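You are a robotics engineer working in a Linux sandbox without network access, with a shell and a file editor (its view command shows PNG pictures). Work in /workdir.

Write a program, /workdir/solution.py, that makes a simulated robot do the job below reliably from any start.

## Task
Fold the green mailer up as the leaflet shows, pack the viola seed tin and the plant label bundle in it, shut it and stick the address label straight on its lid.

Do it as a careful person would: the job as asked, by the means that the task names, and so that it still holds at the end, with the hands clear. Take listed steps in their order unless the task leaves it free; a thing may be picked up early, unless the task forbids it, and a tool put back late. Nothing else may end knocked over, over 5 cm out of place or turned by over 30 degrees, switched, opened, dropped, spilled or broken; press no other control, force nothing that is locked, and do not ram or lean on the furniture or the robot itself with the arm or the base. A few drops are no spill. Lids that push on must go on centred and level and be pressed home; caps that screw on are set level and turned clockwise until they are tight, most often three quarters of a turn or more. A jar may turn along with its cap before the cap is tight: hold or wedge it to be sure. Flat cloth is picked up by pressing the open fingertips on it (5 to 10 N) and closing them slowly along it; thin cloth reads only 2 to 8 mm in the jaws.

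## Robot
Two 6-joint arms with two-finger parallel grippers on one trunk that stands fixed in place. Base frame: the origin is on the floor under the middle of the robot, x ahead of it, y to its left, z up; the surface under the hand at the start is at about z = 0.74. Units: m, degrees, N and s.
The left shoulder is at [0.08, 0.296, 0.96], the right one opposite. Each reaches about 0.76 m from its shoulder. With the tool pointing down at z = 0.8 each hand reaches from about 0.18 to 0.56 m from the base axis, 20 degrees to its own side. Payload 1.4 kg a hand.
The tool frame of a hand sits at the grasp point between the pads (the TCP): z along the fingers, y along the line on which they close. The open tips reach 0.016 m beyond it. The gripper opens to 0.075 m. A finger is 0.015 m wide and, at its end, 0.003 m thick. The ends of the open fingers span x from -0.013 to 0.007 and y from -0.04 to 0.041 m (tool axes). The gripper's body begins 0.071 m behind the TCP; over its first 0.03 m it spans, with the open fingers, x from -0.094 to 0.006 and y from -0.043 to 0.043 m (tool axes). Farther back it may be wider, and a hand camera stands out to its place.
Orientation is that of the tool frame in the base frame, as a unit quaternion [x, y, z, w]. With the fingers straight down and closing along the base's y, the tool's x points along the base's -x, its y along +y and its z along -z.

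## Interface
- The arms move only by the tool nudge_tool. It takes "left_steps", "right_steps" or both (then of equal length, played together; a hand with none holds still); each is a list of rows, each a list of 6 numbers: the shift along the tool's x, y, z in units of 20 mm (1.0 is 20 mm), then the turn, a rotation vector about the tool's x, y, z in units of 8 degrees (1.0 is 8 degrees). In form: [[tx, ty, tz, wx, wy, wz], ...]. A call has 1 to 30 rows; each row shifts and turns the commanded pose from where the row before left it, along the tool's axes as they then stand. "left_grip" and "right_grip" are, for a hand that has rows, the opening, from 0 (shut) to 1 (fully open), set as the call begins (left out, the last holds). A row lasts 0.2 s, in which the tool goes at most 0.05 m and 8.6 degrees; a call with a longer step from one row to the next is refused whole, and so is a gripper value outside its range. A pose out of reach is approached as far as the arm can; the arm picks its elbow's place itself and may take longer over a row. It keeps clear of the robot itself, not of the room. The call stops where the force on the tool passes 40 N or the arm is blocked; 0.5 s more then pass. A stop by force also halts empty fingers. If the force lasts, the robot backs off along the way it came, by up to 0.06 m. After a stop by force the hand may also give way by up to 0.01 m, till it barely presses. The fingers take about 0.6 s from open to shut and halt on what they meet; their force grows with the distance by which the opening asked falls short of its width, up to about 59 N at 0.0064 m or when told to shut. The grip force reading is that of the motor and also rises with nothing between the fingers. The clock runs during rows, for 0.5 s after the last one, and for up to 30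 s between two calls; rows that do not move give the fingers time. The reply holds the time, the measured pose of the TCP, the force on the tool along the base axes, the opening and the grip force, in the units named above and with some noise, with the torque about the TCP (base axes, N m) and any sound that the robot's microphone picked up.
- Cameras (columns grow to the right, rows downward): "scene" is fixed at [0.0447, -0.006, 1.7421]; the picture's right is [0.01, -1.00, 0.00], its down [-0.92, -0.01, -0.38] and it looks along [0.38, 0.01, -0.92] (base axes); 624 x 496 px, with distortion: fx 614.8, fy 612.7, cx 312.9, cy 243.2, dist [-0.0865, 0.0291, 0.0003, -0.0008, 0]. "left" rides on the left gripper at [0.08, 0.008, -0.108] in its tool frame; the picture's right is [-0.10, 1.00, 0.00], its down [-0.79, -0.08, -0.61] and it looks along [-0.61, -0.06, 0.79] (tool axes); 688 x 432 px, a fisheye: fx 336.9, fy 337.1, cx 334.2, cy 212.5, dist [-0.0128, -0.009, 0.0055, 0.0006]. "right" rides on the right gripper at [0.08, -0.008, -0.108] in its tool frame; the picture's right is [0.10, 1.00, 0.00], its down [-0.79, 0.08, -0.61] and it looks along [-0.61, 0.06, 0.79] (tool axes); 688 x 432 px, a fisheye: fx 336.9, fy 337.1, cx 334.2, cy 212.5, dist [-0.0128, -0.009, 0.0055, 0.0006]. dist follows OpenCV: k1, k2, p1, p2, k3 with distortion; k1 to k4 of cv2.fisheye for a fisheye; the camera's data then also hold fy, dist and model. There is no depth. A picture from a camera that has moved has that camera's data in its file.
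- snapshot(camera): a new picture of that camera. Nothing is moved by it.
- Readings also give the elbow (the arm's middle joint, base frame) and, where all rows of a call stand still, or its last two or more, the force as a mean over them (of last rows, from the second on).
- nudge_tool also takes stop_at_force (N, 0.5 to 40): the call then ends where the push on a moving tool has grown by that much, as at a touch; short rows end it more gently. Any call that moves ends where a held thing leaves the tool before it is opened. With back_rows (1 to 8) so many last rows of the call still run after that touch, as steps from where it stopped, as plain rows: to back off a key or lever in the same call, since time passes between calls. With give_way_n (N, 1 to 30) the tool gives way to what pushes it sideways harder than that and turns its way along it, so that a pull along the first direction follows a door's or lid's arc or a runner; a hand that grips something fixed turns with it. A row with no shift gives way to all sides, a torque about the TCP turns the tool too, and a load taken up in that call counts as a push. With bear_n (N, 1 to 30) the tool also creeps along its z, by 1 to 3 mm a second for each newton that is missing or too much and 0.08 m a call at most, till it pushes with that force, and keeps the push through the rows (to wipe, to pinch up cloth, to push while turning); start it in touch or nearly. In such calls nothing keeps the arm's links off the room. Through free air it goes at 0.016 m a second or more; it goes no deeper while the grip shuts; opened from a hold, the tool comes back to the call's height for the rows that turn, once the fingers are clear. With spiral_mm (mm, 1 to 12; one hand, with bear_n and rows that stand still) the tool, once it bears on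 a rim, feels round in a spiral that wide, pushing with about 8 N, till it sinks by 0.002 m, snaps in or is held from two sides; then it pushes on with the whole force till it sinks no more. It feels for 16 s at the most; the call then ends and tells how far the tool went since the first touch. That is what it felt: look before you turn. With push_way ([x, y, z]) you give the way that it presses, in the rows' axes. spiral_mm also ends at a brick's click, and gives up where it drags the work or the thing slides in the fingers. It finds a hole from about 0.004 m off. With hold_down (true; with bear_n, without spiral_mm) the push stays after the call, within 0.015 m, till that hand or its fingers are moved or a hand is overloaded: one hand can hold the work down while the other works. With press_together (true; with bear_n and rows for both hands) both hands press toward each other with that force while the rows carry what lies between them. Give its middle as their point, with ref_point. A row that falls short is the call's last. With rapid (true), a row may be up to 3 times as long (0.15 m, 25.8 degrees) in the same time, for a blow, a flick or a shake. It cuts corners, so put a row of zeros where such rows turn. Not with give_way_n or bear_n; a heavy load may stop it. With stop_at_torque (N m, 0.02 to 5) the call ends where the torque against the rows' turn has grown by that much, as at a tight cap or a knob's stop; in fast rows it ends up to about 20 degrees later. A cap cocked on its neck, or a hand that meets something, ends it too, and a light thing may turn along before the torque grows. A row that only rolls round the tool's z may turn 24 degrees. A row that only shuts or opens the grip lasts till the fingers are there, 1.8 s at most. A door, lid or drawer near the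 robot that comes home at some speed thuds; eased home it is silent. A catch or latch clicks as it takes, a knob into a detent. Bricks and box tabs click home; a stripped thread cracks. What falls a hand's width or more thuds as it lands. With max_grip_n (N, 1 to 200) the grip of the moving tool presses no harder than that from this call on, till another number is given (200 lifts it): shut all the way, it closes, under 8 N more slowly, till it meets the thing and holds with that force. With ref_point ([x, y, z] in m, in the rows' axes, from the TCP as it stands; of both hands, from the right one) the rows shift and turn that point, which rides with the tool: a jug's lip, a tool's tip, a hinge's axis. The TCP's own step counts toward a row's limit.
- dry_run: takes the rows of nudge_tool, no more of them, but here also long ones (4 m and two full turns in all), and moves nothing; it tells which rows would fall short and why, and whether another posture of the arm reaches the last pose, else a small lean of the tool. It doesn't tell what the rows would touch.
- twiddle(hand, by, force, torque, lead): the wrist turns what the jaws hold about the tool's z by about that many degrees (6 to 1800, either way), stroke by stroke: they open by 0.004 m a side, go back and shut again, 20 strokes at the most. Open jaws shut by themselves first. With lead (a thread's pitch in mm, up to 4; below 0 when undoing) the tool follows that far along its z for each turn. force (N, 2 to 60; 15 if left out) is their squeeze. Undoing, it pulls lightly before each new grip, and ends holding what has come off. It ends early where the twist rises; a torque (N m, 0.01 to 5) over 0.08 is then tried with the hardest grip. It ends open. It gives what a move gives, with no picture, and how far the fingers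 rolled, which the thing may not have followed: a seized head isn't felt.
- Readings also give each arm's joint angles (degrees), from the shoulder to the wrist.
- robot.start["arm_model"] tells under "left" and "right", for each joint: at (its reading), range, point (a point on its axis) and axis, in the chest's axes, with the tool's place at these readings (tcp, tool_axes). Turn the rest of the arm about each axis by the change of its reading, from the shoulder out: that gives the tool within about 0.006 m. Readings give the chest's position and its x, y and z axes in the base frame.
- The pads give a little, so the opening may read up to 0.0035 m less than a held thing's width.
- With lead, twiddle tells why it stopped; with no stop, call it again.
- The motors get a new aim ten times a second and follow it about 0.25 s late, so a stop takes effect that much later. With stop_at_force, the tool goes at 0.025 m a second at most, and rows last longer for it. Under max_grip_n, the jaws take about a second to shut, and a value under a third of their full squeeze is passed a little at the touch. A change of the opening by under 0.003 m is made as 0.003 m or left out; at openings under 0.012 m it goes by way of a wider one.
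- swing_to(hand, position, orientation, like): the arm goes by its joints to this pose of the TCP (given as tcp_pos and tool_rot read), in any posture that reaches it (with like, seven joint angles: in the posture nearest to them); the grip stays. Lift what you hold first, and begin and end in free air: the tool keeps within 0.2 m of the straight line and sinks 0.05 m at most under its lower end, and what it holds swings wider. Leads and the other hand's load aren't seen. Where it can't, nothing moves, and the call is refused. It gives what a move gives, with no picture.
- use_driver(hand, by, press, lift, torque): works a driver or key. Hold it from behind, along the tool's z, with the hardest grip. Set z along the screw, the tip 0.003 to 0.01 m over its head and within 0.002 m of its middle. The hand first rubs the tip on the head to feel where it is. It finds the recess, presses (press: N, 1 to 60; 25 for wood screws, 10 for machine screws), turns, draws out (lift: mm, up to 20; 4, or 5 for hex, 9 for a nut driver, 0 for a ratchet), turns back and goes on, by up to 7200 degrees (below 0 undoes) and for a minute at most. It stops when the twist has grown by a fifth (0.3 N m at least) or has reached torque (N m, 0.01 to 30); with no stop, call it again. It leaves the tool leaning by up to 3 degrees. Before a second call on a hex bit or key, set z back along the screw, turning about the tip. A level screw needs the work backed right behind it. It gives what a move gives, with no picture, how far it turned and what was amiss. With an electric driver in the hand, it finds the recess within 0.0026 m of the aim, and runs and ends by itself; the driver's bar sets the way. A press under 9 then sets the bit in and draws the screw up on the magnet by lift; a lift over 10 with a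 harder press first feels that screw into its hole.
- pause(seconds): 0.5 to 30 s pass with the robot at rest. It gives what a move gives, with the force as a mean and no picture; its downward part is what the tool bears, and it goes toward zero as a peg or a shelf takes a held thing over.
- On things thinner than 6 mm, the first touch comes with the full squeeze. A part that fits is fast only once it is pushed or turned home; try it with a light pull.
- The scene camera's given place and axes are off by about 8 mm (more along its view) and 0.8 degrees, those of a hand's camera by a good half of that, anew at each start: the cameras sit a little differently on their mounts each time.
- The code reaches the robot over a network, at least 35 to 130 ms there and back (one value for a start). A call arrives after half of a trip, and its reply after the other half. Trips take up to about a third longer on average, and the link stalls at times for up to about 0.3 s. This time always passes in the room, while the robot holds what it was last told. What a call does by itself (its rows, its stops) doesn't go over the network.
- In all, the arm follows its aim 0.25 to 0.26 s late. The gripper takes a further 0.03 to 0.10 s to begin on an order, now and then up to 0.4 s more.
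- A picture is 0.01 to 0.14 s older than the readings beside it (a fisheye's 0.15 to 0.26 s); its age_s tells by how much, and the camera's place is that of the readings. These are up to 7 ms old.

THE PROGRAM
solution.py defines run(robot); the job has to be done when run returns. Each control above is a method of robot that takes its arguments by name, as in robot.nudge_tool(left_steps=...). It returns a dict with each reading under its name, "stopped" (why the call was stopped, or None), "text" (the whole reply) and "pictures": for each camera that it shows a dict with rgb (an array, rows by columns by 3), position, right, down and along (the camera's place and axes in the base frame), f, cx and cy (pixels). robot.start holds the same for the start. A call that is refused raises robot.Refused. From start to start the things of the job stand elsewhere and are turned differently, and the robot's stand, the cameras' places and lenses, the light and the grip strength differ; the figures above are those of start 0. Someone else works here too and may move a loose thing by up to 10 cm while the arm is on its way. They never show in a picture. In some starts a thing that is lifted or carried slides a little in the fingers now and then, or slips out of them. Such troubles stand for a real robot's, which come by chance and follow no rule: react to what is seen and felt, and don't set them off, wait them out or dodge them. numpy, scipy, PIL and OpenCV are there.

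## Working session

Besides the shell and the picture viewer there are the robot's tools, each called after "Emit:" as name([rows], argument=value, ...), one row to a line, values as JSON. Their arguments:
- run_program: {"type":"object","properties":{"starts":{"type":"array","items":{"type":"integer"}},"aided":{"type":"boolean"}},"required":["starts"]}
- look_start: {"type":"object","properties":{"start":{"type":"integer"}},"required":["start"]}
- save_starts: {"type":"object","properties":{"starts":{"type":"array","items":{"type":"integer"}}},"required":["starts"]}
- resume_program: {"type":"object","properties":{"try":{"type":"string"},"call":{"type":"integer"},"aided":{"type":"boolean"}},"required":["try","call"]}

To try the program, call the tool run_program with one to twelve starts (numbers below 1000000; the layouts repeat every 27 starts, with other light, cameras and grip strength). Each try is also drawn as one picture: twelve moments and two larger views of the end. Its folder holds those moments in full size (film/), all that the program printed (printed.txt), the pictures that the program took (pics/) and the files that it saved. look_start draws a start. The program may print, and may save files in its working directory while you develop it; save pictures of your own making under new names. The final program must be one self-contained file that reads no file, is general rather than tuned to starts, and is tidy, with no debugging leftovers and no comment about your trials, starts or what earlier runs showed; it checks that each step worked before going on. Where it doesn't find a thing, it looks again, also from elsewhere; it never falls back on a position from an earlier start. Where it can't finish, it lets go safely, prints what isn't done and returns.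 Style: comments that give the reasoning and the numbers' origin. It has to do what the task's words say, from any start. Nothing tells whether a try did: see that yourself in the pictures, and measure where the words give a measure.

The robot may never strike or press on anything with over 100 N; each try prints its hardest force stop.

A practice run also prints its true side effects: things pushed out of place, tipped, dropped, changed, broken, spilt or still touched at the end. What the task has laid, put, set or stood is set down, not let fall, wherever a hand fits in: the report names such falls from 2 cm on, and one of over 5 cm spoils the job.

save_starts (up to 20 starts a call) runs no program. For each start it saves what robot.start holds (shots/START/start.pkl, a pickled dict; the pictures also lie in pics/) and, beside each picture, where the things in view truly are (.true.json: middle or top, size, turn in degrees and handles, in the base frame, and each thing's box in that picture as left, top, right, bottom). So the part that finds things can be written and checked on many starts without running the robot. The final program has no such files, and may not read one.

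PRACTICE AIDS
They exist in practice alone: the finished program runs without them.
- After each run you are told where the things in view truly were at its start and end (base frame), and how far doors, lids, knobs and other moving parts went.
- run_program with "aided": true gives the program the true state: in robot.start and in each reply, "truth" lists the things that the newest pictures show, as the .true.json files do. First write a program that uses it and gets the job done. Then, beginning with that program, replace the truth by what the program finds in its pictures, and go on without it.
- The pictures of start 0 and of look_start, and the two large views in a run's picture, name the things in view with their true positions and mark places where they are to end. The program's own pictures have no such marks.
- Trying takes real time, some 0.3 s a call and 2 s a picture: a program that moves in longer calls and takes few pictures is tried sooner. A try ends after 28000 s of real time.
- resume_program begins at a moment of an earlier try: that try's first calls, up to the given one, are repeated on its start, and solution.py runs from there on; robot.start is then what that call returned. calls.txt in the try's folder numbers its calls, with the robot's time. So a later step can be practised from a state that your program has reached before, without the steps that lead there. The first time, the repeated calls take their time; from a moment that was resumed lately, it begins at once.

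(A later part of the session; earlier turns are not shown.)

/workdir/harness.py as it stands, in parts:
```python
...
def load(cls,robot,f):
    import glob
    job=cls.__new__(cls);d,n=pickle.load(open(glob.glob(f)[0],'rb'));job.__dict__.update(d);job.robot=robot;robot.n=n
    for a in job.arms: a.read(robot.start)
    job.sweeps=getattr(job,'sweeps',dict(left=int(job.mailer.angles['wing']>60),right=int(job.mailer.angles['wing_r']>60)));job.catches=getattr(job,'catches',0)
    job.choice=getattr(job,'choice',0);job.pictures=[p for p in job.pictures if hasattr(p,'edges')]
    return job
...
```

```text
truly, at the start (base frame, m): green mailer middle [0.267, 0.081, 0.741], turned -82.0 degrees; viola seed tin middle [0.291, 0.385, 0.748], turned -10.0 degrees; green mailer inside top [0.271, 0.081, 0.743], turned -82.0 degrees; plant label bundle middle [0.489, 0.293, 0.748], turned 153.0 degrees; address label middle [0.411, -0.241, 0.815], turned -102.0 degrees; green mailer right outer wall middle [0.285, -0.042, 0.741], turned to -0.0 degrees (shut 90.0, open 0.0); green mailer left wall top middle [0.245, 0.237, 0.741], turned to 0.0 degrees (shut 90.0, open 0.0); green mailer left inner wall middle [0.24, 0.27, 0.741], turned to 0.0 degrees (shut 90.0, open 0.0); green mailer left back ear middle [0.333, 0.205, 0.741], turned to 0.0 degrees (shut 90.0, open 0.0); green mailer left outer wall middle [0.25, 0.204, 0.741], turned to -0.0 degrees (shut 90.0, open 0.0); green mailer right wall top middle [0.29, -0.075, 0.741], turned to 0.0 degrees (shut 90.0, open 0.0); green mailer right front ear middle [0.201, -0.043, 0.741], turned to -0.0 degrees (shut 90.0, open 0.0); green mailer right back ear middle [0.365, -0.02, 0.741], turned to 0.0 degrees (shut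 90.0, open 0.0); green mailer right inner wall middle [0.294, -0.108, 0.741], turned to 0.0 degrees (shut 90.0, open 0.0); green mailer front wall middle [0.184, 0.069, 0.741], turned to 0.0 degrees (shut 90.0, open 0.0); green mailer back wall middle [0.351, 0.093, 0.741], turned to -0.0 degrees (shut 90.0, open 0.0)
truly, at the end (base frame, m): address label middle [0.376, -0.06, 0.802], turned -90.0 degrees; green mailer left wall top middle [0.375, 0.051, 0.803], turned to 82.2 degrees (shut 90.0, open 0.0); green mailer right wall top middle [0.374, -0.13, 0.802], turned to 92.7 degrees (shut 90.0, open 0.0); label feeder middle [0.451, -0.249, 0.777], turned -102.0 degrees; green mailer left outer wall middle [0.375, 0.054, 0.772], turned to 89.6 degrees (shut 90.0, open 0.0); green mailer right outer wall middle [0.374, -0.133, 0.772], turned to 89.6 degrees (shut 90.0, open 0.0); green mailer left inner wall middle [0.375, 0.047, 0.773], turned to 97.0 degrees (shut 90.0, open 0.0); green mailer right lid wing middle [0.375, -0.122, 0.778], turned to 89.1 degrees (shut 90.0, open 0.0); green mailer right inner wall middle [0.374, -0.126, 0.772], turned to 86.6 degrees (shut 90.0, open 0.0); green mailer left lid wing middle [0.376, 0.041, 0.778], turned to 94.8 degrees (shut 90.0, open 0.0); green mailer lid middle [0.375, -0.039, 0.8], turned to 91.4 degrees (shut 90.0, open 0.0); green mailer front wall middle [0.32, -0.039, 0.772], turned to 89.3 degrees (shut 90.0, open 0.0); green mailer tuck flap middle [0.324, -0.039, 0.771], turned to 88.1 degrees (shut 90.0, open 0.0); green mailer back wall middle [0.427, -0.04, 0.772], turned to 91.1 degrees (shut 90.0, open 0.0); leaflet middle [0.702, 0.04, 0.873], turned -95.0 degrees
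truly, parts that move: green mailer right outer wall turns from 90 (shut) to 0 (open) degrees: -0 at the start, -0.1 to 90.4 on the way, 89.6 at the end; green mailer left wall top turns from 90 (shut) to 0 (open) degrees: 0 at the start, -0.4 to 98.9 on the way, 82.2 at the end; green mailer left inner wall turns from 90 (shut) to 0 (open) degrees: 0 at the start, -0.4 to 111.3 on the way, 97 at the end; green mailer left back ear turns from 90 (shut) to 0 (open) degrees: 0 at the start, -31.1 to 158.1 on the way, 89.5 at the end; green mailer left outer wall turns from 90 (shut) to 0 (open) degrees: -0 at the start, -8.6 to 90.4 on the way, 89.6 at the end; green mailer right wall top turns from 90 (shut) to 0 (open) degrees: 0 at the start, 0 to 99 on the way, 92.7 at the end; green mailer right front ear turns from 90 (shut) to 0 (open) degrees: -0 at the start, -33.2 to 155.5 on the way, 89.5 at the end; green mailer right back ear turns from 90 (shut) to 0 (open) degrees: 0 at the start, -31.1 to 169.3 on the way, 89.5 at the end
The mailer is folded, packed, shut and labelled.

start 463: the program ran to its end; ended at 1352 s after 662 calls; force stops 0; side effects: none; picture: runs/151_start463/film.png
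truly, at the start (base frame, m): green mailer middle [0.444, -0.137, 0.741], turned -96.0 degrees; viola seed tin middle [0.356, 0.216, 0.748], turned -117.0 degrees; green mailer inside top [0.448, -0.138, 0.743], turned -96.0 degrees; plant label bundle middle [0.564, 0.184, 0.748], turned 107.0 degrees; address label middle [0.381, -0.437, 0.815], turned -118.0 degrees; green mailer right front ear middle [0.35, -0.241, 0.741], turned to -0.0 degrees (shut 90.0, open 0.0); green mailer left front ear middle [0.375, -0.016, 0.741], turned to -0.0 degrees (shut 90.0, open 0.0); green mailer right outer wall middle [0.431, -0.261, 0.741], turned to -0.0 degrees (shut 90.0, open 0.0); green mailer right wall top middle [0.427, -0.294, 0.741], turned to 0.0 degrees (shut 90.0, open 0.0); green mailer front wall middle [0.361, -0.128, 0.741], turned to 0.0 degrees (shut 90.0, open 0.0); green mailer right inner wall middle [0.424, -0.327, 0.741], turned to 0.0 degrees (shut 90.0, open 0.0); green mailer left inner wall middle [0.465, 0.053, 0.741], turned to 0.0 degrees (shut 90.0, open 0.0); green mailer left wall top middle [0.462, 0.02, 0.741], turned to 0.0 degrees (shut 90.0, open 0.0); green mailer left outer wall middle [0.458, -0.014, 0.741], turned to -0.0 degrees (shut 90.0, open 0.0); label feeder middle [0.417, -0.456, 0.777], turned -118.0 degrees; green mailer right back ear middle [0.514, -0.259, 0.741], turned to 0.0 degrees (shut 90.0, open 0.0)
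truly, at the end (base frame, m): address label middle [0.413, -0.032, 0.802], turned -93.0 degrees; green mailer left wall top middle [0.419, 0.076, 0.803], turned to 81.9 degrees (shut 90.0, open 0.0); green mailer right wall top middle [0.408, -0.104, 0.802], turned to 92.4 degrees (shut 90.0, open 0.0); green mailer left outer wall middle [0.42, 0.079, 0.772], turned to 89.6 degrees (shut 90.0, open 0.0); green mailer right outer wall middle [0.408, -0.107, 0.772], turned to 89.6 degrees (shut 90.0, open 0.0); green mailer left inner wall middle [0.419, 0.072, 0.773], turned to 97.4 degrees (shut 90.0, open 0.0); green mailer left lid wing middle [0.42, 0.068, 0.778], turned to 89.0 degrees (shut 90.0, open 0.0); green mailer right lid wing middle [0.41, -0.096, 0.778], turned to 89.0 degrees (shut 90.0, open 0.0); green mailer right inner wall middle [0.408, -0.1, 0.772], turned to 86.9 degrees (shut 90.0, open 0.0); green mailer lid middle [0.414, -0.014, 0.8], turned to 91.5 degrees (shut 90.0, open 0.0); green mailer front wall middle [0.36, -0.011, 0.772], turned to 89.4 degrees (shut 90.0, open 0.0); green mailer tuck flap middle [0.363, -0.011, 0.771], turned to 88.1 degrees (shut 90.0, open 0.0); green mailer back wall middle [0.467, -0.017, 0.772], turned to 91.1 degrees (shut 90.0, open 0.0); label feeder middle [0.417, -0.456, 0.777], turned -118.0 degrees; cover card middle [0.408, 0.435, 0.751], turned -89.0 degrees; batten rest middle [0.456, 0.435, 0.744], turned -90.0 degrees
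truly, parts that move: green mailer right front ear turns from 90 (shut) to 0 (open) degrees: -0 at the start, -34.2 to 153.9 on the way, 89.5 at the end; green mailer left front ear turns from 90 (shut) to 0 (open) degrees: -0 at the start, -27 to 164.3 on the way, 89.5 at the end; green mailer right outer wall turns from 90 (shut) to 0 (open) degrees: -0 at the start, -6 to 90.4 on the way, 89.6 at the end; green mailer right wall top turns from 90 (shut) to 0 (open) degrees: 0 at the start, -0.7 to 99.5 on the way, 92.4 at the end; green mailer front wall turns from 90 (shut) to 0 (open) degrees: 0 at the start, 0 to 146.1 on the way, 89.4 at the end; green mailer right inner wall turns from 90 (shut) to 0 (open) degrees: 0 at the start, -0.1 to 110.8 on the way, 86.9 at the end; green mailer left inner wall turns from 90 (shut) to 0 (open) degrees: 0 at the start, -0.1 to 109.1 on the way, 97.4 at the end; green mailer left wall top turns from 90 (shut) to 0 (open) degrees: 0 at the start, 0 to 90.3 on the way, 81.9 at the end
The mailer is folded, packed, shut and labelled.

start 464: the program ran to its end; ended at 1396 s after 666 calls; force stops 0; side effects: none; picture: runs/151_start464/film.png
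truly, at the start (base frame, m): green mailer middle [0.411, 0.044, 0.741], turned -111.0 degrees; viola seed tin middle [0.37, 0.423, 0.748], turned -71.0 degrees; green mailer inside top [0.415, 0.043, 0.743], turned -111.0 degrees; plant label bundle middle [0.398, 0.319, 0.748], turned -26.0 degrees; address label middle [0.598, -0.278, 0.815], turned -110.0 degrees; green mailer right front ear middle [0.293, -0.031, 0.741], turned to -0.0 degrees (shut 90.0, open 0.0); green mailer right outer wall middle [0.366, -0.071, 0.741], turned to -0.0 degrees (shut 90.0, open 0.0); green mailer right wall top middle [0.353, -0.103, 0.741], turned to 0.0 degrees (shut 90.0, open 0.0); green mailer front wall middle [0.333, 0.075, 0.741], turned to 0.0 degrees (shut 90.0, open 0.0); green mailer right inner wall middle [0.341, -0.134, 0.741], turned to 0.0 degrees (shut 90.0, open 0.0); green mailer right back ear middle [0.446, -0.092, 0.741], turned to 0.0 degrees (shut 90.0, open 0.0); green mailer left front ear middle [0.376, 0.18, 0.741], turned to -0.0 degrees (shut 90.0, open 0.0); green mailer back wall middle [0.489, 0.013, 0.741], turned to -0.0 degrees (shut 90.0, open 0.0); green mailer left wall top middle [0.469, 0.191, 0.741], turned to 0.0 degrees (shut 90.0, open 0.0); green mailer left outer wall middle [0.456, 0.159, 0.741], turned to -0.0 degrees (shut 90.0, open 0.0); green mailer left inner wall middle [0.481, 0.222, 0.741], turned to 0.0 degrees (shut 90.0, open 0.0)
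truly, at the end (base frame, m): address label middle [0.372, -0.056, 0.802], turned -95.0 degrees; green mailer right wall top middle [0.363, -0.124, 0.802], turned to 92.5 degrees (shut 90.0, open 0.0); green mailer left wall top middle [0.378, 0.055, 0.803], turned to 85.3 degrees (shut 90.0, open 0.0); green mailer right outer wall middle [0.363, -0.128, 0.772], turned to 89.6 degrees (shut 90.0, open 0.0); green mailer left outer wall middle [0.379, 0.059, 0.772], turned to 89.6 degrees (shut 90.0, open 0.0); green mailer right lid wing middle [0.365, -0.117, 0.778], turned to 89.3 degrees (shut 90.0, open 0.0); green mailer right inner wall middle [0.363, -0.121, 0.772], turned to 86.8 degrees (shut 90.0, open 0.0); green mailer left inner wall middle [0.378, 0.052, 0.773], turned to 94.0 degrees (shut 90.0, open 0.0); green mailer left lid wing middle [0.379, 0.047, 0.778], turned to 89.0 degrees (shut 90.0, open 0.0); green mailer lid middle [0.371, -0.035, 0.8], turned to 91.5 degrees (shut 90.0, open 0.0); green mailer front wall middle [0.317, -0.03, 0.772], turned to 89.3 degrees (shut 90.0, open 0.0); green mailer back wall middle [0.423, -0.039, 0.772], turned to 91.1 degrees (shut 90.0, open 0.0); label feeder middle [0.636, -0.292, 0.777], turned -110.0 degrees; pink blotter middle [0.323, 0.585, 0.751], turned -91.0 degrees; cover card middle [0.408, 0.585, 0.751], turned -89.0 degrees; leaflet middle [0.801, 0.079, 0.873], turned -83.0 degrees
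truly, parts that move: green mailer right front ear turns from 90 (shut) to 0 (open) degrees: -0 at the start, -34.1 to 149.3 on the way, 89.5 at the end; green mailer right outer wall turns from 90 (shut) to 0 (open) degrees: -0 at the start, -5.5 to 90.4 on the way, 89.6 at the end; green mailer right wall top turns from 90 (shut) to 0 (open) degrees: 0 at the start, 0 to 99.4 on the way, 92.5 at the end; green mailer front wall turns from 90 (shut) to 0 (open) degrees: 0 at the start, 0 to 145.6 on the way, 89.3 at the end; green mailer right inner wall turns from 90 (shut) to 0 (open) degrees: 0 at the start, 0 to 108.9 on the way, 86.8 at the end; green mailer right back ear turns from 90 (shut) to 0 (open) degrees: 0 at the start, -27.8 to 168.6 on the way, 89.5 at the end; green mailer left front ear turns from 90 (shut) to 0 (open) degrees: -0 at the start, -25.7 to 162 on the way, 89.5 at the end; green mailer back wall turns from 90 (shut) to 0 (open) degrees: -0 at the start, -0 to 94.3 on the way, 91.1 at the end
401 While trying to pack the seed tin: the viola seed tin is not in the middle of the jaws.
The mailer is folded, packed, shut and labelled.

start 465: the program ran to its end; ended at 1469 s after 683 calls; force stops 0; side effects: none; picture: runs/151_start465/film.png
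truly, at the start (base frame, m): green mailer middle [0.394, 0.012, 0.741], turned -99.0 degrees; viola seed tin middle [0.43, 0.302, 0.748], turned 36.0 degrees; green mailer inside top [0.398, 0.011, 0.743], turned -99.0 degrees; plant label bundle middle [0.597, 0.277, 0.748], turned -156.0 degrees; address label middle [0.619, -0.221, 0.815], turned -94.0 degrees; green mailer right front ear middle [0.295, -0.087, 0.741], turned to -0.0 degrees (shut 90.0, open 0.0); green mailer right outer wall middle [0.374, -0.111, 0.741], turned to -0.0 degrees (shut 90.0, open 0.0); green mailer right wall top middle [0.369, -0.144, 0.741], turned to 0.0 degrees (shut 90.0, open 0.0); green mailer left inner wall middle [0.424, 0.2, 0.741], turned to 0.0 degrees (shut 90.0, open 0.0); green mailer right inner wall middle [0.364, -0.177, 0.741], turned to 0.0 degrees (shut 90.0, open 0.0); green mailer front wall middle [0.311, 0.025, 0.741], turned to -0.0 degrees (shut 90.0, open 0.0); green mailer left wall top middle [0.419, 0.168, 0.741], turned to 0.0 degrees (shut 90.0, open 0.0); green mailer left front ear middle [0.331, 0.137, 0.741], turned to -0.0 degrees (shut 90.0, open 0.0); green mailer right back ear middle [0.458, -0.113, 0.741], turned to 0.0 degrees (shut 90.0, open 0.0); green mailer left outer wall middle [0.414, 0.134, 0.741], turned to -0.0 degrees (shut 90.0, open 0.0); green mailer back wall middle [0.477, -0.002, 0.741], turned to -0.0 degrees (shut 90.0, open 0.0)
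truly, at the end (base frame, m): address label middle [0.385, -0.057, 0.802], turned -90.0 degrees; green mailer right wall top middle [0.384, -0.129, 0.802], turned to 92.4 degrees (shut 90.0, open 0.0); green mailer left wall top middle [0.384, 0.051, 0.803], turned to 87.7 degrees (shut 90.0, open 0.0); green mailer right outer wall middle [0.384, -0.132, 0.772], turned to 89.6 degrees (shut 90.0, open 0.0); green mailer left outer wall middle [0.384, 0.055, 0.772], turned to 89.5 degrees (shut 90.0, open 0.0); green mailer right lid wing middle [0.385, -0.121, 0.778], turned to 89.2 degrees (shut 90.0, open 0.0); green mailer right inner wall middle [0.384, -0.125, 0.772], turned to 86.9 degrees (shut 90.0, open 0.0); green mailer left inner wall middle [0.384, 0.047, 0.773], turned to 91.6 degrees (shut 90.0, open 0.0); green mailer left lid wing middle [0.385, 0.043, 0.778], turned to 89.1 degrees (shut 90.0, open 0.0); green mailer lid middle [0.384, -0.039, 0.8], turned to 91.4 degrees (shut 90.0, open 0.0); green mailer tuck flap middle [0.333, -0.039, 0.771], turned to 88.1 degrees (shut 90.0, open 0.0); green mailer front wall middle [0.33, -0.039, 0.772], turned to 89.3 degrees (shut 90.0, open 0.0); green mailer back wall middle [0.437, -0.039, 0.772], turned to 91.1 degrees (shut 90.0, open 0.0); label feeder middle [0.66, -0.224, 0.777], turned -94.0 degrees; pink blotter middle [0.373, 0.535, 0.751], turned -91.0 degrees; cover card middle [0.458, 0.535, 0.751], turned -89.0 degrees
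truly, parts that move: green mailer right front ear turns from 90 (shut) to 0 (open) degrees: -0 at the start, -35 to 144.1 on the way, 89.5 at the end; green mailer right outer wall turns from 90 (shut) to 0 (open) degrees: -0 at the start, -6.9 to 90.4 on the way, 89.6 at the end; green mailer right wall top turns from 90 (shut) to 0 (open) degrees: 0 at the start, -0.2 to 95 on the way, 92.4 at the end; green mailer left inner wall turns from 90 (shut) to 0 (open) degrees: 0 at the start, -0.1 to 105.8 on the way, 91.6 at the end; green mailer right inner wall turns from 90 (shut) to 0 (open) degrees: 0 at the start, -0.1 to 109.5 on the way, 86.9 at the end; green mailer front wall turns from 90 (shut) to 0 (open) degrees: -0 at the start, -1.2 to 146.5 on the way, 89.3 at the end; green mailer left wall top turns from 90 (shut) to 0 (open) degrees: 0 at the start, 0 to 99.1 on the way, 87.7 at the end; green mailer left front ear turns from 90 (shut) to 0 (open) degrees: -0 at the start, -27.9 to 162.9 on the way, 89.5 at the end
123 While trying to fold the front wall: the mailer was not under the hand.
157 While trying to fold the front wall: the right jaws shut on 0.0 mm.
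The mailer is folded, packed, shut and labelled.

start 466: the program ran to its end; ended at 1444 s after 701 calls; force stops 0; side effects: none; picture: runs/151_start466/film.png
truly, at the start (base frame, m): green mailer middle [0.319, 0.037, 0.741], turned -98.0 degrees; viola seed tin middle [0.314, 0.444, 0.748], turned -5.0 degrees; green mailer inside top [0.323, 0.037, 0.743], turned -98.0 degrees; plant label bundle middle [0.495, 0.25, 0.748], turned 23.0 degrees; address label middle [0.369, -0.28, 0.815], turned -91.0 degrees; green mailer left inner wall middle [0.347, 0.227, 0.741], turned to 0.0 degrees (shut 90.0, open 0.0); green mailer left wall top middle [0.342, 0.194, 0.741], turned to 0.0 degrees (shut 90.0, open 0.0); green mailer left outer wall middle [0.337, 0.16, 0.741], turned to -0.0 degrees (shut 90.0, open 0.0); green mailer right outer wall middle [0.301, -0.085, 0.741], turned to -0.0 degrees (shut 90.0, open 0.0); green mailer right front ear middle [0.221, -0.063, 0.741], turned to -0.0 degrees (shut 90.0, open 0.0); green mailer right wall top middle [0.296, -0.119, 0.741], turned to 0.0 degrees (shut 90.0, open 0.0); green mailer left front ear middle [0.254, 0.162, 0.741], turned to -0.0 degrees (shut 90.0, open 0.0); green mailer left back ear middle [0.418, 0.138, 0.741], turned to 0.0 degrees (shut 90.0, open 0.0); green mailer right inner wall middle [0.291, -0.152, 0.741], turned to 0.0 degrees (shut 90.0, open 0.0); green mailer right back ear middle [0.384, -0.087, 0.741], turned to 0.0 degrees (shut 90.0, open 0.0); green mailer front wall middle [0.236, 0.05, 0.741], turned to 0.0 degrees (shut 90.0, open 0.0)
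truly, at the end (base frame, m): address label middle [0.424, -0.021, 0.802], turned -89.0 degrees; label feeder middle [0.41, -0.28, 0.777], turned -91.0 degrees; green mailer left wall top middle [0.419, 0.089, 0.803], turned to 81.6 degrees (shut 90.0, open 0.0); green mailer right wall top middle [0.418, -0.092, 0.802], turned to 92.4 degrees (shut 90.0, open 0.0); green mailer left outer wall middle [0.419, 0.092, 0.772], turned to 89.6 degrees (shut 90.0, open 0.0); green mailer right outer wall middle [0.418, -0.095, 0.772], turned to 89.6 degrees (shut 90.0, open 0.0); green mailer left inner wall middle [0.419, 0.085, 0.774], turned to 97.6 degrees (shut 90.0, open 0.0); green mailer left lid wing middle [0.42, 0.081, 0.778], turned to 89.0 degrees (shut 90.0, open 0.0); green mailer right inner wall middle [0.418, -0.088, 0.772], turned to 86.9 degrees (shut 90.0, open 0.0); green mailer right lid wing middle [0.419, -0.082, 0.778], turned to 93.5 degrees (shut 90.0, open 0.0); green mailer lid middle [0.419, -0.001, 0.8], turned to 91.4 degrees (shut 90.0, open 0.0); green mailer front wall middle [0.364, -0.001, 0.772], turned to 89.2 degrees (shut 90.0, open 0.0); green mailer tuck flap middle [0.367, -0.001, 0.771], turned to 88.2 degrees (shut 90.0, open 0.0); leaflet middle [0.723, 0.017, 0.873], turned -88.0 degrees
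truly, parts that move: green mailer left inner wall turns from 90 (shut) to 0 (open) degrees: 0 at the start, 0 to 110.9 on the way, 97.6 at the end; green mailer left wall top turns from 90 (shut) to 0 (open) degrees: 0 at the start, -0.2 to 91.5 on the way, 81.6 at the end; green mailer left outer wall turns from 90 (shut) to 0 (open) degrees: -0 at the start, -0.1 to 90.4 on the way, 89.6 at the end; green mailer right outer wall turns from 90 (shut) to 0 (open) degrees: -0 at the start, -4.4 to 90.5 on the way, 89.6 at the end; green mailer right front ear turns from 90 (shut) to 0 (open) degrees: -0 at the start, -33.9 to 156.4 on the way, 89.5 at the end; green mailer right wall top turns from 90 (shut) to 0 (open) degrees: 0 at the start, -4.3 to 99.3 on the way, 92.4 at the end; green mailer left front ear turns from 90 (shut) to 0 (open) degrees: -0 at the start, -27.9 to 160.3 on the way, 89.5 at the end; green mailer left back ear turns from 90 (shut) to 0 (open) degrees: 0 at the start, -28.4 to 154.6 on the way, 89.5 at the end
The mailer is folded, packed, shut and labelled.
```

```bash
cd /workdir && awk '/== s6/{f=1} f' runs/151_start458/log.txt | cut -c1-170 | sed -n 1,75p
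```

```text
== s6 fold one side wall call 231 clock 568.1 MB 473
   plan [449. 127.   8.] Lj3=4
   plan -> [440. 105.  16.]
238 LOOK [446 103  16] bw=70 lbe=100 ERR lfe=100(93)
242 LOOK [446 106  16]  POSE [-0.1  4.4 -0.2] ERR lfe=101(93)
244   seat lbe=96 fw=93 lfe=93 rbe=96 | d [ 2. -4.] -2 L[-55  63  48][1 1 1]g0.0 R[ 7 33  4][ 0 -2  1]g41.2
249   pinched fw=89 llw=10 | d [ 3. -5.] -2 L[ 86 101 112][ 3  0 -2]g2.0 R[ 8 33  4][ 0 -2  1]g41.2
251   seat bw=91 l=5 llw=-9 | d [ 3. -4.] -2 L[ 55 102 115][ 4  1 -3]g2.0 R[ 8 33  4][ 0 -2  1]g41.2
256 LOOK [451 107  14] fw=92 bw=86 lfe=97 lbe=101 llw=-1 POSE [1.1 4.9 0. ]
260   edge3 lbe=96 fw=89 lfe=93 | d [-2. -4.] 0 L[  4 183  14][-4 -1  0]g75.2 R[ 4 32  4][ 1 -3  1]g41.2
263   prised liw=4 lwt=12 | d [-2. -5.] 0 L[  5 121  90][ -4 -11   0]g74.8 R[ 4 33  5][ 2 -2  2]g41.2
266 LOOK [451 107  14] fw=92 lfe=95 lbe=99 POSE [ 0.6  5.  -0.2]
270   pinched lbe=96 liw=14 fw=89 lfe=93 lwt=22 | d [-2. -4.] 0 L[  0 190  28][ 0 -2  1]g2.4 R[ 5 32  5][ 2 -3  2]g41.2
272   top liw=4 row=3 bw=83 low=78 lwt=10 | d [-1. -5.] 0 L[  2  96 113][2 4 5]g2.4 R[ 6 32  6][ 3 -3  3]g41.2
277 LOOK [452 108  14] fw=92 l=8 low=39 row=0 POSE [0.7 4.3 0.1]
282 LOOK [454 109  15] lbe=100 liw=6 POSE [1.2 3.7 0.1]
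285   arc liw=38 low=90 lwt=79 | d [-2. -4.] 0 L[ 3 93 48][ 0  3 -2]g50.4 R[ -1 129   7][ 2 -1  4]g40.8
288   down lbe=91 liw=59 fw=89 lwt=89 | d [-2. -4.] 0 L[ 5 74 24][ 6 -3  7]g36.4 R[ -1 129   7][ 2 -1  4]g40.8
290   squeezed liw=109 lfe=90 lwt=71 | d [-2. -4.] 0 L[ 7 88 24][ 7 -2  9]g8.4 R[ -1 130   7][ 2 -1  4]g40.8
293   10 liw=102 lwt=79 | d [-2. -4.] 0 L[ 6 89 20][ 6 -1  6]g9.2 R[  0 130   7][ 2 -1  4]g40.8
  ! 294 heard: click, click
295   16 liw=99 lwt=82 | d [-1. -4.] 0 L[ 2 89 10][ 2 -1 -4]g9.6 R[  0 130   7][ 2 -1  4]g40.8
302   press12  | d [-1. -4.] 0 L[-8 85 60][ 0 -2 -3]g0.0 R[  0 130   7][ 3 -1  4]g40.8
304   press20 liw=95 lwt=85 | d [-1. -4.] 0 L[-11  87  56][-3 -1 -7]g0.0 R[  0 130   7][ 3 -1  4]g40.8
311 LOOK [455 108  15] fw=91 bw=89 lwt=82 liw=98
== s7 fold the other side wall call 311 clock 699.2 MB 477
   plan [455. 108.  15.] Rj2=2 Rj3=2 Rroom=16
   plan -> [380. 180.   0.]
316   pinched fw=89 | d [-1. -7.] 0 L[-13  87  32][ 2 -3  2]g8.8
324 LOOK [374 178  -1] fw=92
328   pinched fw=89 | d [-0. -4.] 0 L[-14  88  31][ 1 -1  1]g8.8
331 LOOK [374 177  -1] fw=92 rbe=100 POSE [-1.7  3.2  0.1]
334   lid rlw=-53 fw=89 l=-1 rbe=96 | d [ 2. -3.] 0 L[-16  89  27][ 0 -2 -3]g8.8 R[ 92 110 109][ 8  3 -1]g0.0
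338 LOOK [377 176   0] fw=92 l=4 rbe=101 rlw=-18
345   edge9 fw=89 rbe=96 | d [ 3. -1.] 2 L[-16  87  28][ 2 -4 -2]g8.8 R[  6 182  15][-2 -1  1]g75.2
348   prised rwt=51 riw=22 row=8 | d [ 4. -0.] 2 L[-16  89  28][ 2 -2 -2]g8.8 R[  7 132  84][-1 -1 -6]g75.2
351 LOOK [381 176   2] fw=92 rbe=99 row=1 rwt=13 riw=14 ERR rwt=13(21) riw=14(7)
355   pinched rwt=25 riw=10 fw=89 | d [ 1. -2.] 0 L[-16  89  27][ 2 -3 -3]g8.8 R[  3 191  27][ 3 -2  0]g2.4
357   top rwt=14 riw=3 row=76 rfe=88 | d [2. 1.] 1 L[-16  89  27][ 2 -3 -3]g8.8 R[  3  98 113][3 6 5]g2.4
362 LOOK [383 178   3] fw=92 rfe=84 row=37 rwt=18 riw=6 POSE [0.6 3.5 0.1]
365   arc rwt=95 riw=26 row=90 rfe=89 fw=89 rbe=96 | d [-0. -3.] 0 L[-17  86  27][ 2 -5 -3]g8.8 R[ 3 94 42][ 0  5 -7]g50.4
368   down rwt=100 riw=47 rbe=90 | d [-0. -4.] 0 L[-17  86  27][ 2 -5 -3]g8.8 R[ 2 76 24][ 2 -1  7]g36.4
370   squeezed rwt=74 riw=106 | d [ 0. -3.] 1 L[-17  86  27][ 2 -4 -3]g8.8 R[ 4 90 26][ 4  0 11]g8.4
373   10 rwt=80 riw=100 | d [ 0. -3.] 1 L[-17  86  27][ 2 -4 -3]g8.8 R[ 2 90 21][2 0 7]g9.2
375   16 rwt=83 riw=97 | d [ 0. -4.] 0 L[-17  86  27][ 2 -4 -3]g8.8 R[ 0 91 10][ 0  1 -4]g9.6
377   22  | d [ 0. -4.] 0 L[-17  86  27][ 2 -4 -3]g8.8 R[ 0 92  3][  0   2 -11]g9.6
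381   squeezed  | d [ 0. -3.] 1 L[-17  86  27][ 2 -4 -3]g8.8 R[ 3 91 14][ 3  1 -1]g8.4
384   10  | d [ 0. -4.] 0 L[-17  86  27][ 2 -5 -3]g8.8 R[ 1 91  9][ 1  1 -5]g9.2
386   16  | d [ 0. -4.] 0 L[-17  86  27][ 2 -5 -3]g8.8 R[ 0 92  3][  0   2 -11]g9.6
388   22  | d [ 0. -4.] 1 L[-17  86  27][ 2 -5 -3]g8.8 R[-2 93  0][ -2   3 -14]g9.2
392   squeezed rwt=86 riw=94 | d [ 1. -4.] 1 L[-17  86  27][ 2 -5 -3]g8.8 R[ 1 91 14][ 1  1 -1]g8.4
395   10  | d [ 1. -4.] 1 L[-17  86  27][ 2 -5 -3]g8.8 R[-1 91 11][-1  1 -3]g8.8
397   16  | d [ 1. -4.] 1 L[-17  86  27][ 2 -5 -3]g8.8 R[-3 92  7][-3  2 -7]g9.2
399   22  | d [ 1. -4.] 1 L[-17  86  27][ 2 -5 -3]g8.8 R[-3 94  4][ -3   4 -10]g9.2
410 LOOK [384 179   3] fw=92 rfe=85 rbe=97 rlw=-15 rwt=65 riw=101 POSE [-0.5  4.2  0.1] ERR rwt=65(86)
414   press12 rwt=86 riw=93 rfe=90 fw=89 rbe=90 | d [ 0. -4.] 0 L[-16  85  27][ 2 -5 -3]g8.8 R[-10  88  59][-2  0 -4]g0.0
416   press20  | d [ 0. -4.] 0 L[-16  85  27][ 2 -5 -3]g8.8 R[-12  90  55][-4  2 -8]g0.0
418 TROUBLE While trying to fold the other side wall: the tabs of the right wall did not click.
437 LOOK [385 177   4] fw=92 rfe=98 rbe=111 rwt=74 ERR rbe=111(90) rwt=74(86)
441   pinched rwt=86 fw=89 | d [-0. -4.] 0 L[-13  89  30][ 2 -1  0]g8.8
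444 LOOK [387 174   4] fw=92 rwt=75 riw=96 ERR rwt=75(86)
450 LOOK [386 175   4]  ERR rwt=74(86)
454   press12 rwt=86 riw=93 fw=89 | d [ 0. -3.] 0 L[-17  89  26][-1 -2 -4]g8.8 R[-10  88  60][-2  0 -3]g0.0
456   press20  | d [ 0. -3.] 0 L[-17  89  26][-1 -2 -4]g8.8 R[-11  90  55][-3  2 -8]g0.0
458 TROUBLE While trying to fold the other side wall: the tabs of the right wall did not click.
477 LOOK [387 174   4] fw=92 rbe=106 rwt=77 ERR rfe=99(90) rwt=77(86)
481   pinched rwt=86 fw=90 | d [-1. -5.] -1 L[-13  88  32][ 2 -1  2]g8.8
484 LOOK [390 172   4] fw=92 rwt=77 ERR rwt=77(86)
490 LOOK [389 172   4]  ERR rwt=76(86)
494   press12 rwt=86 fw=90 | d [ 0. -3.] 0 L[-17  89  28][ 0 -2 -2]g8.8 R[-10  88  59][-2  0 -4]g0.0
496   press20  | d [ 0. -3.] 0 L[-17  89  28][ 0 -2 -2]g8.8 R[-11  90  55][-3  2 -8]g0.0
498 TROUBLE While trying to fold the other side wall: the tabs of the right wall did not click.
517 LOOK [390 172   4] fw=92 rwt=75 riw=96 ERR rbe=104(90) rwt=75(86)
521   pinched rwt=86 riw=93 fw=90 | d [-1. -4.] 0 L[-13  89  31][2 0 1]g8.8
524 LOOK [392 170   4] fw=92 rwt=74 ERR rwt=74(86)
```

```bash
cd /workdir && for s in 457 459 460 461 462 463 464 465 466; do echo == $s; grep -E "press12|press20|click" runs/151_start$s/log.txt | cut -c1-130; done
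```

```text
== 457
  ! 328 heard: click, click
336   press12  | d [ 2. -1.] 0 L[-10  86  60][-2 -2 -3]g0.0 R[ -3 133   8][0 3 5]g40.9
338   press20  | d [ 2. -1.] 0 L[-14  89  54][-6  1 -9]g0.0 R[ -2 133   8][0 3 5]g40.9
  ! 408 heard: click, click
416   press12  | d [3. 0.] 0 L[-17  88  26][ 0 -3 -4]g9.0 R[-12  90  61][-4  2 -2]g0.0
418   press20 riw=94 rwt=87 | d [3. 0.] 0 L[-16  88  26][ 0 -3 -4]g9.0 R[-15  94  54][-7  6 -9]g0.0
== 459
  ! 324 heard: click, click
332   press12  | d [-2.  2.] 0 L[ -1 133   9][0 3 6]g40.3 R[-10  86  60][-2 -1 -3]g0.0
334   press20 rwt=85 riw=96 | d [-2.  2.] 0 L[ -1 133   9][0 3 6]g40.3 R[-12  87  56][-4  0 -7]g0.0
  ! 402 heard: click, click
410   press12  | d [-1.  3.] -1 L[-10  89  63][-2  2  0]g0.0 R[-18  86  27][ 1 -5 -3]g9.0
412   press20 liw=95 lwt=86 | d [-1.  3.] -1 L[-14  92  58][-6  5 -5]g0.0 R[-18  85  27][ 1 -5 -3]g9.0
== 460
  ! 312 heard: click, click
320   press12  | d [ 2. -3.] 0 L[-12  85  61][-4 -3 -2]g0.0 R[  1 130   9][3 1 6]g40.3
322   press20  | d [ 2. -3.] 0 L[-14  88  55][-6  0 -8]g0.0 R[  1 130   9][3 1 6]g40.3
  ! 383 heard: click, click
391   press12 riw=96 rwt=85 | d [-1. -4.] 0 L[-18  87  27][-1 -4 -3]g9.1 R[-9 87 61][-1 -1 -2]g0.0
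393   press20  | d [-1. -4.] 0 L[-18  87  27][-1 -4 -3]g9.1 R[-13  89  57][-5  2 -6]g0.0
== 461
  ! 306 heard: click, click
314   press12 liw=96 lwt=84 | d [0. 1.] 0 L[-8 89 62][ 0  2 -1]g0.0 R[ -2 131   6][1 0 3]g40.7
316   press20  | d [0. 1.] 0 L[-11  94  56][-3  6 -7]g0.0 R[ -2 131   6][1 0 3]g40.7
  ! 383 heard: click, click
391   press12  | d [0. 1.] 1 L[-14  91  29][ 5 -2 -1]g8.9 R[-11  85  59][-3 -3 -4]g0.0
393   press20 riw=95 rwt=85 | d [0. 1.] 1 L[-13  91  29][ 5 -2 -1]g8.9 R[-14  86  55][-6 -1 -8]g0.0
== 462
  ! 317 heard: click, click
325   press12  | d [ 0. -1.] 0 L[-9 87 62][-1 -1 -1]g0.0 R[  2 128   8][ 3 -2  5]g40.7
327   press20 lwt=85 liw=95 | d [ 0. -1.] 0 L[-13  89  57][-5  1 -6]g0.0 R[  2 128   8][ 3 -2  5]g40.7
  ! 398 heard: click, click
406   press12  | d [ 0. -0.] 1 L[-18  88  28][ 6 -4 -2]g9.0 R[-11  86  60][-3 -1 -3]g0.0
408   press20  | d [ 0. -0.] 1 L[-18  88  28][ 6 -4 -2]g9.0 R[-11  89  56][-3  1 -7]g0.0
== 463
  ! 300 heard: click, click
308   press12  | d [-1. -0.] 0 L[-10  84  60][-2 -3 -3]g0.0 R[ -1 128   7][ 2 -2  4]g41.2
310   press20 lwt=85 liw=95 | d [-1. -0.] 0 L[-13  86  55][-5 -2 -8]g0.0 R[ -1 128   7][ 2 -2  4]g41.2
  ! 378 heard: click, click
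386   press12 riw=97 | d [ 1. -1.] 0 L[-17  84  26][ 2 -6 -4]g9.0 R[-9 86 61][-1 -1 -2]g0.0
388   press20 rwt=85 | d [ 1. -1.] 0 L[-17  84  26][ 2 -6 -4]g9.0 R[-13  88  56][-5  0 -7]g0.0
== 464
  ! 310 heard: click, click
318   press12  | d [-3. -0.] 1 L[-8 85 62][ 0 -2 -1]g0.0 R[  1 131   8][2 1 5]g41.2
320   press20 liw=95 lwt=85 | d [-3. -0.] 1 L[-11  89  56][-3  2 -7]g0.0 R[  1 131   8][3 1 5]g41.2
  ! 375 heard: click, click
383   press12 rwt=84 fw=89 liw=92 riw=97 lwt=88 | d [-1. -4.] 1 L[-12  86  29][ 8 -7 -1]g9.2 R[-9 88 61][-1  0 -2]g0.0
385   press20  | d [-1. -4.] 1 L[-12  86  29][ 8 -7 -1]g9.2 R[-12  91  57][-4  3 -6]g0.0
== 465
  ! 348 heard: click, click
356   press12 riw=97 | d [0. 0.] 0 L[  0 129   8][ 1 -1  5]g40.8 R[-11  85  61][-3 -3 -2]g0.0
358   press20 rwt=85 | d [0. 0.] 0 L[  0 129   8][ 2 -1  5]g40.8 R[-13  88  56][-5  0 -7]g0.0
  ! 406 heard: click, click
414   press12 rwt=88 lwt=85 liw=95 | d [0. 3.] -1 L[-10  86  62][-2 -1 -1]g0.0 R[-18  85  27][ 3 -6 -3]g9.0
416   press20  | d [0. 3.] -1 L[-13  90  56][-5  2 -7]g0.0 R[-18  85  27][ 3 -6 -3]g9.0
== 466
  ! 352 heard: click, click
360   press12  | d [-1.  1.] 0 L[-11  88  62][-3  0 -1]g0.0 R[  3 131   6][5 1 3]g41.0
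362   press20 lwt=84 liw=96 | d [-1.  1.] 0 L[-13  91  58][-5  4 -5]g0.0 R[  3 131   6][5 1 3]g41.0
  ! 427 heard: click, click
435   press12 riw=96 rwt=84 | d [-1.  1.] 0 L[-17  91  28][ 3 -8 -2]g9.0 R[-7 85 58][ 1 -3 -5]g0.0
437   press20  | d [-1.  1.] 0 L[-17  91  28][ 3 -8 -2]g9.0 R[-10  85  55][-2 -2 -8]g0.0
```

```bash
cd /workdir && python - <<'E'
import pickle
L=pickle.load(open('runs/151_start458/logs.pkl','rb'))
for name,k,r,n in L:
    if n in(294,295,372,373,374,375,376): 
        t=[l for l in r['text'].split('\n') if not any(w in l for w in('joint','elbow','chest','tool_rot','torque','truth'))]
        print(n,name,' | '.join(t)[:520]);print()
E
grep -l "did not click" runs/*/log.txt; grep -c "heard: click" runs/1[2-5]*/log.txt | awk -F: '{c[$2]++} END{for(k in c) print k,c[k]}'; grep -h "heard" runs/1[2-5]*/log.txt | sed 's/.*heard/heard/' | sort | uniq -c
```

```text
294 nudge_tool clock: 673.7 | left_tcp_pos: [0.4329, 0.184, 0.7694] | left_force: [0.8, 0.2, 12.5] | left_finger_gap: 0.0096 | left_grip_force: 10.5 | right_tcp_pos: [0.4827, -0.018, 0.7635] | right_force: [-5.6, -2.8, 23.4] | right_finger_gap: 0.0408 | right_grip_force: 0.0 | heard: click, click

295 snapshot taken

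372 nudge_tool clock: 804.1 | left_tcp_pos: [0.3623, 0.2595, 0.7859] | left_force: [1.9, 2.1, 8.7] | left_finger_gap: 0.0088 | left_grip_force: 37.7 | right_tcp_pos: [0.3831, 0.0956, 0.7809] | right_force: [-1.3, -1.5, 14.6] | right_finger_gap: 0.0092 | right_grip_force: 14.4

373 snapshot taken

374 nudge_tool clock: 805.4 | left_tcp_pos: [0.3623, 0.2594, 0.7858] | left_force: [-0.4, 1.9, 10.3] | left_finger_gap: 0.0088 | left_grip_force: 38.3 | right_tcp_pos: [0.3815, 0.0949, 0.7694] | right_force: [-1.7, -1.4, 18.5] | right_finger_gap: 0.0096 | right_grip_force: 16.0

375 snapshot taken

376 nudge_tool clock: 806.7 | left_tcp_pos: [0.3623, 0.2595, 0.7858] | left_force: [-0.6, 1.1, 12.3] | left_mean force: [0.51, 1.12, 11.01] | left_finger_gap: 0.0088 | left_grip_force: 37.4 | right_tcp_pos: [0.3816, 0.0939, 0.7619] | right_force: [1.2, -0.5, 17.2] | right_mean force: [0.29, -0.09, 18.74] | right_finger_gap: 0.0096 | right_grip_force: 15.9

runs/094_start18/log.txt
runs/097_start2/log.txt
runs/151_start458/log.txt
0 26
1 1
2 68
    137 heard: click, click
```

```bash
cd /workdir && for s in 457 459 464 465; do echo == $s; grep -B7 -A3 "TROUBLE" runs/151_start$s/log.txt | cut -c1-170; done
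```

```text
== 457
== s9 pack the label bundle call 458 clock 932.5 MB 468
459   score 0.21 [12.7  7.9  0. ]  | d [ 1. -0.] 0 
   plan [406.  69.  -1.] Llid=8
   plan -> [390.   0.   8.]
464   pinched  | d [ 1. -3.] 0 L[-13  88  30][ 2 -1  0]g8.8
472 LOOK [390  -1   8] l=1 rwt=82 riw=98
479   gripped score 0.84 [39.  60.5  0. ] -1 riw=93 rwt=86 | d [ 1. -0.] 0 L[-79 294   6][-2  2 -1]g0.0
479 TROUBLE While trying to pack the label bundle: the plant label bundle is not in the middle of the jaws.
498 LOOK [389  -2   8] rwt=82 riw=98
499   score 0.22 [13.6 10.5  0. ] riw=93 rwt=86 | d [1. 0.] 0 
506   gripped score 0.71 [-0.5 -1.5  0. ] -1  | d [1. 0.] 0 L[ -8 311   7][-2 -1  0]g21.2
--
== s14 stick on the label call 657 clock 1329.9 MB 468
658   hold 5 llw=90 l=91 riw=88 tf=88 rwt=91 | d [1. 1.] 0 L[  0 174 131][-3 -1 -1]g52.2 R[  2 183 121][2 1 1]g29.9
   plan [359.  16.   5.] Rj5=3 Rchest=16
   plan -> [410. -15.   8.]
665 LOOK [417 -19   8] l=89 rwt=82 riw=98
672   pinched l=91 riw=88 rwt=91 | d [ 0. -0.] 0 R[  4 330  85][ 3 -2  8]g0.7
  ! 673 stopped in row 10 (right hand): the held thing left the tool; the commanded pose is now the measured one
673 TROUBLE While trying to stick on the label: a move stopped in row 10 (right hand): the held thing left the tool.
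690 LOOK [417 -20   8] rwt=82 riw=98
694 LOOK [417 -20   8] 
697   score 0.77 [-1.  4. -0.] 1.4 riw=88 rwt=91 | d [-0.  0.] 0 R[-15  18 115][-1 -1  0]g0.5
== 459
453   score 0.19 [10.   0.6  0. ]  | d [-1.  1.] 0 
   plan [408.  -8.  -0.] Llid=16
   plan -> [400. -30.  28.]
458   pinched  | d [-1. -1.] 0 L[-13  89  34][2 0 4]g8.9
466 LOOK [396 -20  29] lwt=82 liw=98
   plan [396. -20.  29.] Lchest=3
473   gripped score 0.72 [ 47.8 -82.9   0. ] -8  | d [-1. -0.] 0 L[236 311   8][-1  4  1]g0.0
473 TROUBLE While trying to pack the label bundle: the plant label bundle is not in the middle of the jaws.
492 LOOK [395 -21  29] 
493   score 0.21 [11.4 -1.9  0. ] liw=95 lwt=86 | d [-0.  0.] 0 R[-65 184 119][ 0  0 -1]g29.8
   plan [395. -21.  29.] Lchest=3
== 464
376   10 rwt=81 riw=100 | d [-2. -3.] 1 L[-12  87  29][ 8 -6 -1]g9.2 R[ 4 92 22][4 2 8]g9.2
383   press12 rwt=84 fw=89 liw=92 riw=97 lwt=88 | d [-1. -4.] 1 L[-12  86  29][ 8 -7 -1]g9.2 R[-9 88 61][-1  0 -2]g0.0
385   press20  | d [-1. -4.] 1 L[-12  86  29][ 8 -7 -1]g9.2 R[-12  91  57][-4  3 -6]g0.0
393 LOOK [427  -2   0] fw=92 lwt=82 liw=98 POSE [ 3.9 -0.4 -0.6]
== s8 pack the seed tin call 393 clock 853.1 MB 482
394   score 0.35 [  7.  -27.8   0. ] liw=91 lwt=88 | d [-4.  0.] 1 
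401   gripped score 0.33 [ 1.8 52.   0. ] 88 fw=89 | d [-4.  1.] 1 L[-53 425   6][-1  0 -1]g0.0
401 TROUBLE While trying to pack the seed tin: the viola seed tin is not in the middle of the jaws.
420 LOOK [426  -2   0] lwt=82 liw=98
421   score 0.36 [  8.2 -25.3   0. ] liw=91 lwt=88 | d [-2. -0.] 1 
428   gripped score 0.59 [ 1. -3.  0.] -0  | d [-3.  0.] 1 L[ 31 382   3][-2  0 -4]g54.6
== 465
103 LOOK [403  -2  10] rbe=3
108   pinched llw=26 | d [ 0. -0.] 0 L[124 101  94][ 1  1 -1]g2.5 R[  6 142   1][-4  2 -2]g0.0
111   top rbe=-14 lbe=-14 llw=-31 | d [0. 0.] 0 L[-50  97  56][ 5 -2 13]g2.5 R[  6 142   1][-3  2 -2]g0.0
119 LOOK [402  -2  10] bw=88 l=7 rbe=-11 llw=-4
== s3 fold the front wall call 119 clock 258.4 MB 461
   plan [402.  -2.  10.] Rj5=3
123 LOOK [374   0   7] bw=92 l=-1 tf=5 lbe=-10 llw=-0 rlw=3 low=3 POSE [-23.5   1.2  -2.9] ex 0.40
123 TROUBLE While trying to fold the front wall: the mailer was not under the hand.
142 LOOK [392  -1   8] fw=51 l=-10 lfe=-31 rfe=-34 lbe=-20 rbe=-8 llw=-8 rlw=-16 lwt=-6 rwt=10 liw=-3 riw=-7 POSE [-9.6 -0.  -2.3] ERR lfe=-31(-1) rfe=-34(1) lbe=-20(-12)
   plan [392.  -1.   8.] Rj5=3 Redge=9
   plan -> [450.   0.  -4.]
149 LOOK [455   1   0] fw=33 tf=8 lfe=-27 rbe=-4 POSE [-7.3  0.5 -2. ] ERR lfe=-27(0) rfe=-33(1) lbe=-19(-12) rlw=-16(0) rwt=9(1) riw=-7(-0) ex 0.74
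153 LOOK [462  -1   2] fw=22 rlw=-9 liw=-1 ERR fw=22(0) bw=92(81) l=-11(7) lfe=-29(0) lbe=-19(-12) rwt=8(1) riw=-7(-0)
157   pinched fw=0 lbe=-12 lfe=0 riw=-0 low=0 bw=81 rwt=1 rfe=1 lwt=0 l=7 | d [0. 1.] 0 L[11 41  4][-2  0  1]g75.0 R[-82 104  27][-1 -1  3]g0.0
157 TROUBLE While trying to fold the front wall: the right jaws shut on 0.0 mm.
177 LOOK [462   0   2] tf=2 rbe=-13 llw=-5 rlw=0 rwt=5 riw=-4
181 LOOK [463  -1   2] 
185   edge3 riw=-0 rwt=1 | d [-0.  1.] 0 L[-81 111   4][-5  1  1]g25.7 R[-63 103  11][-1  1  0]g75.0
```

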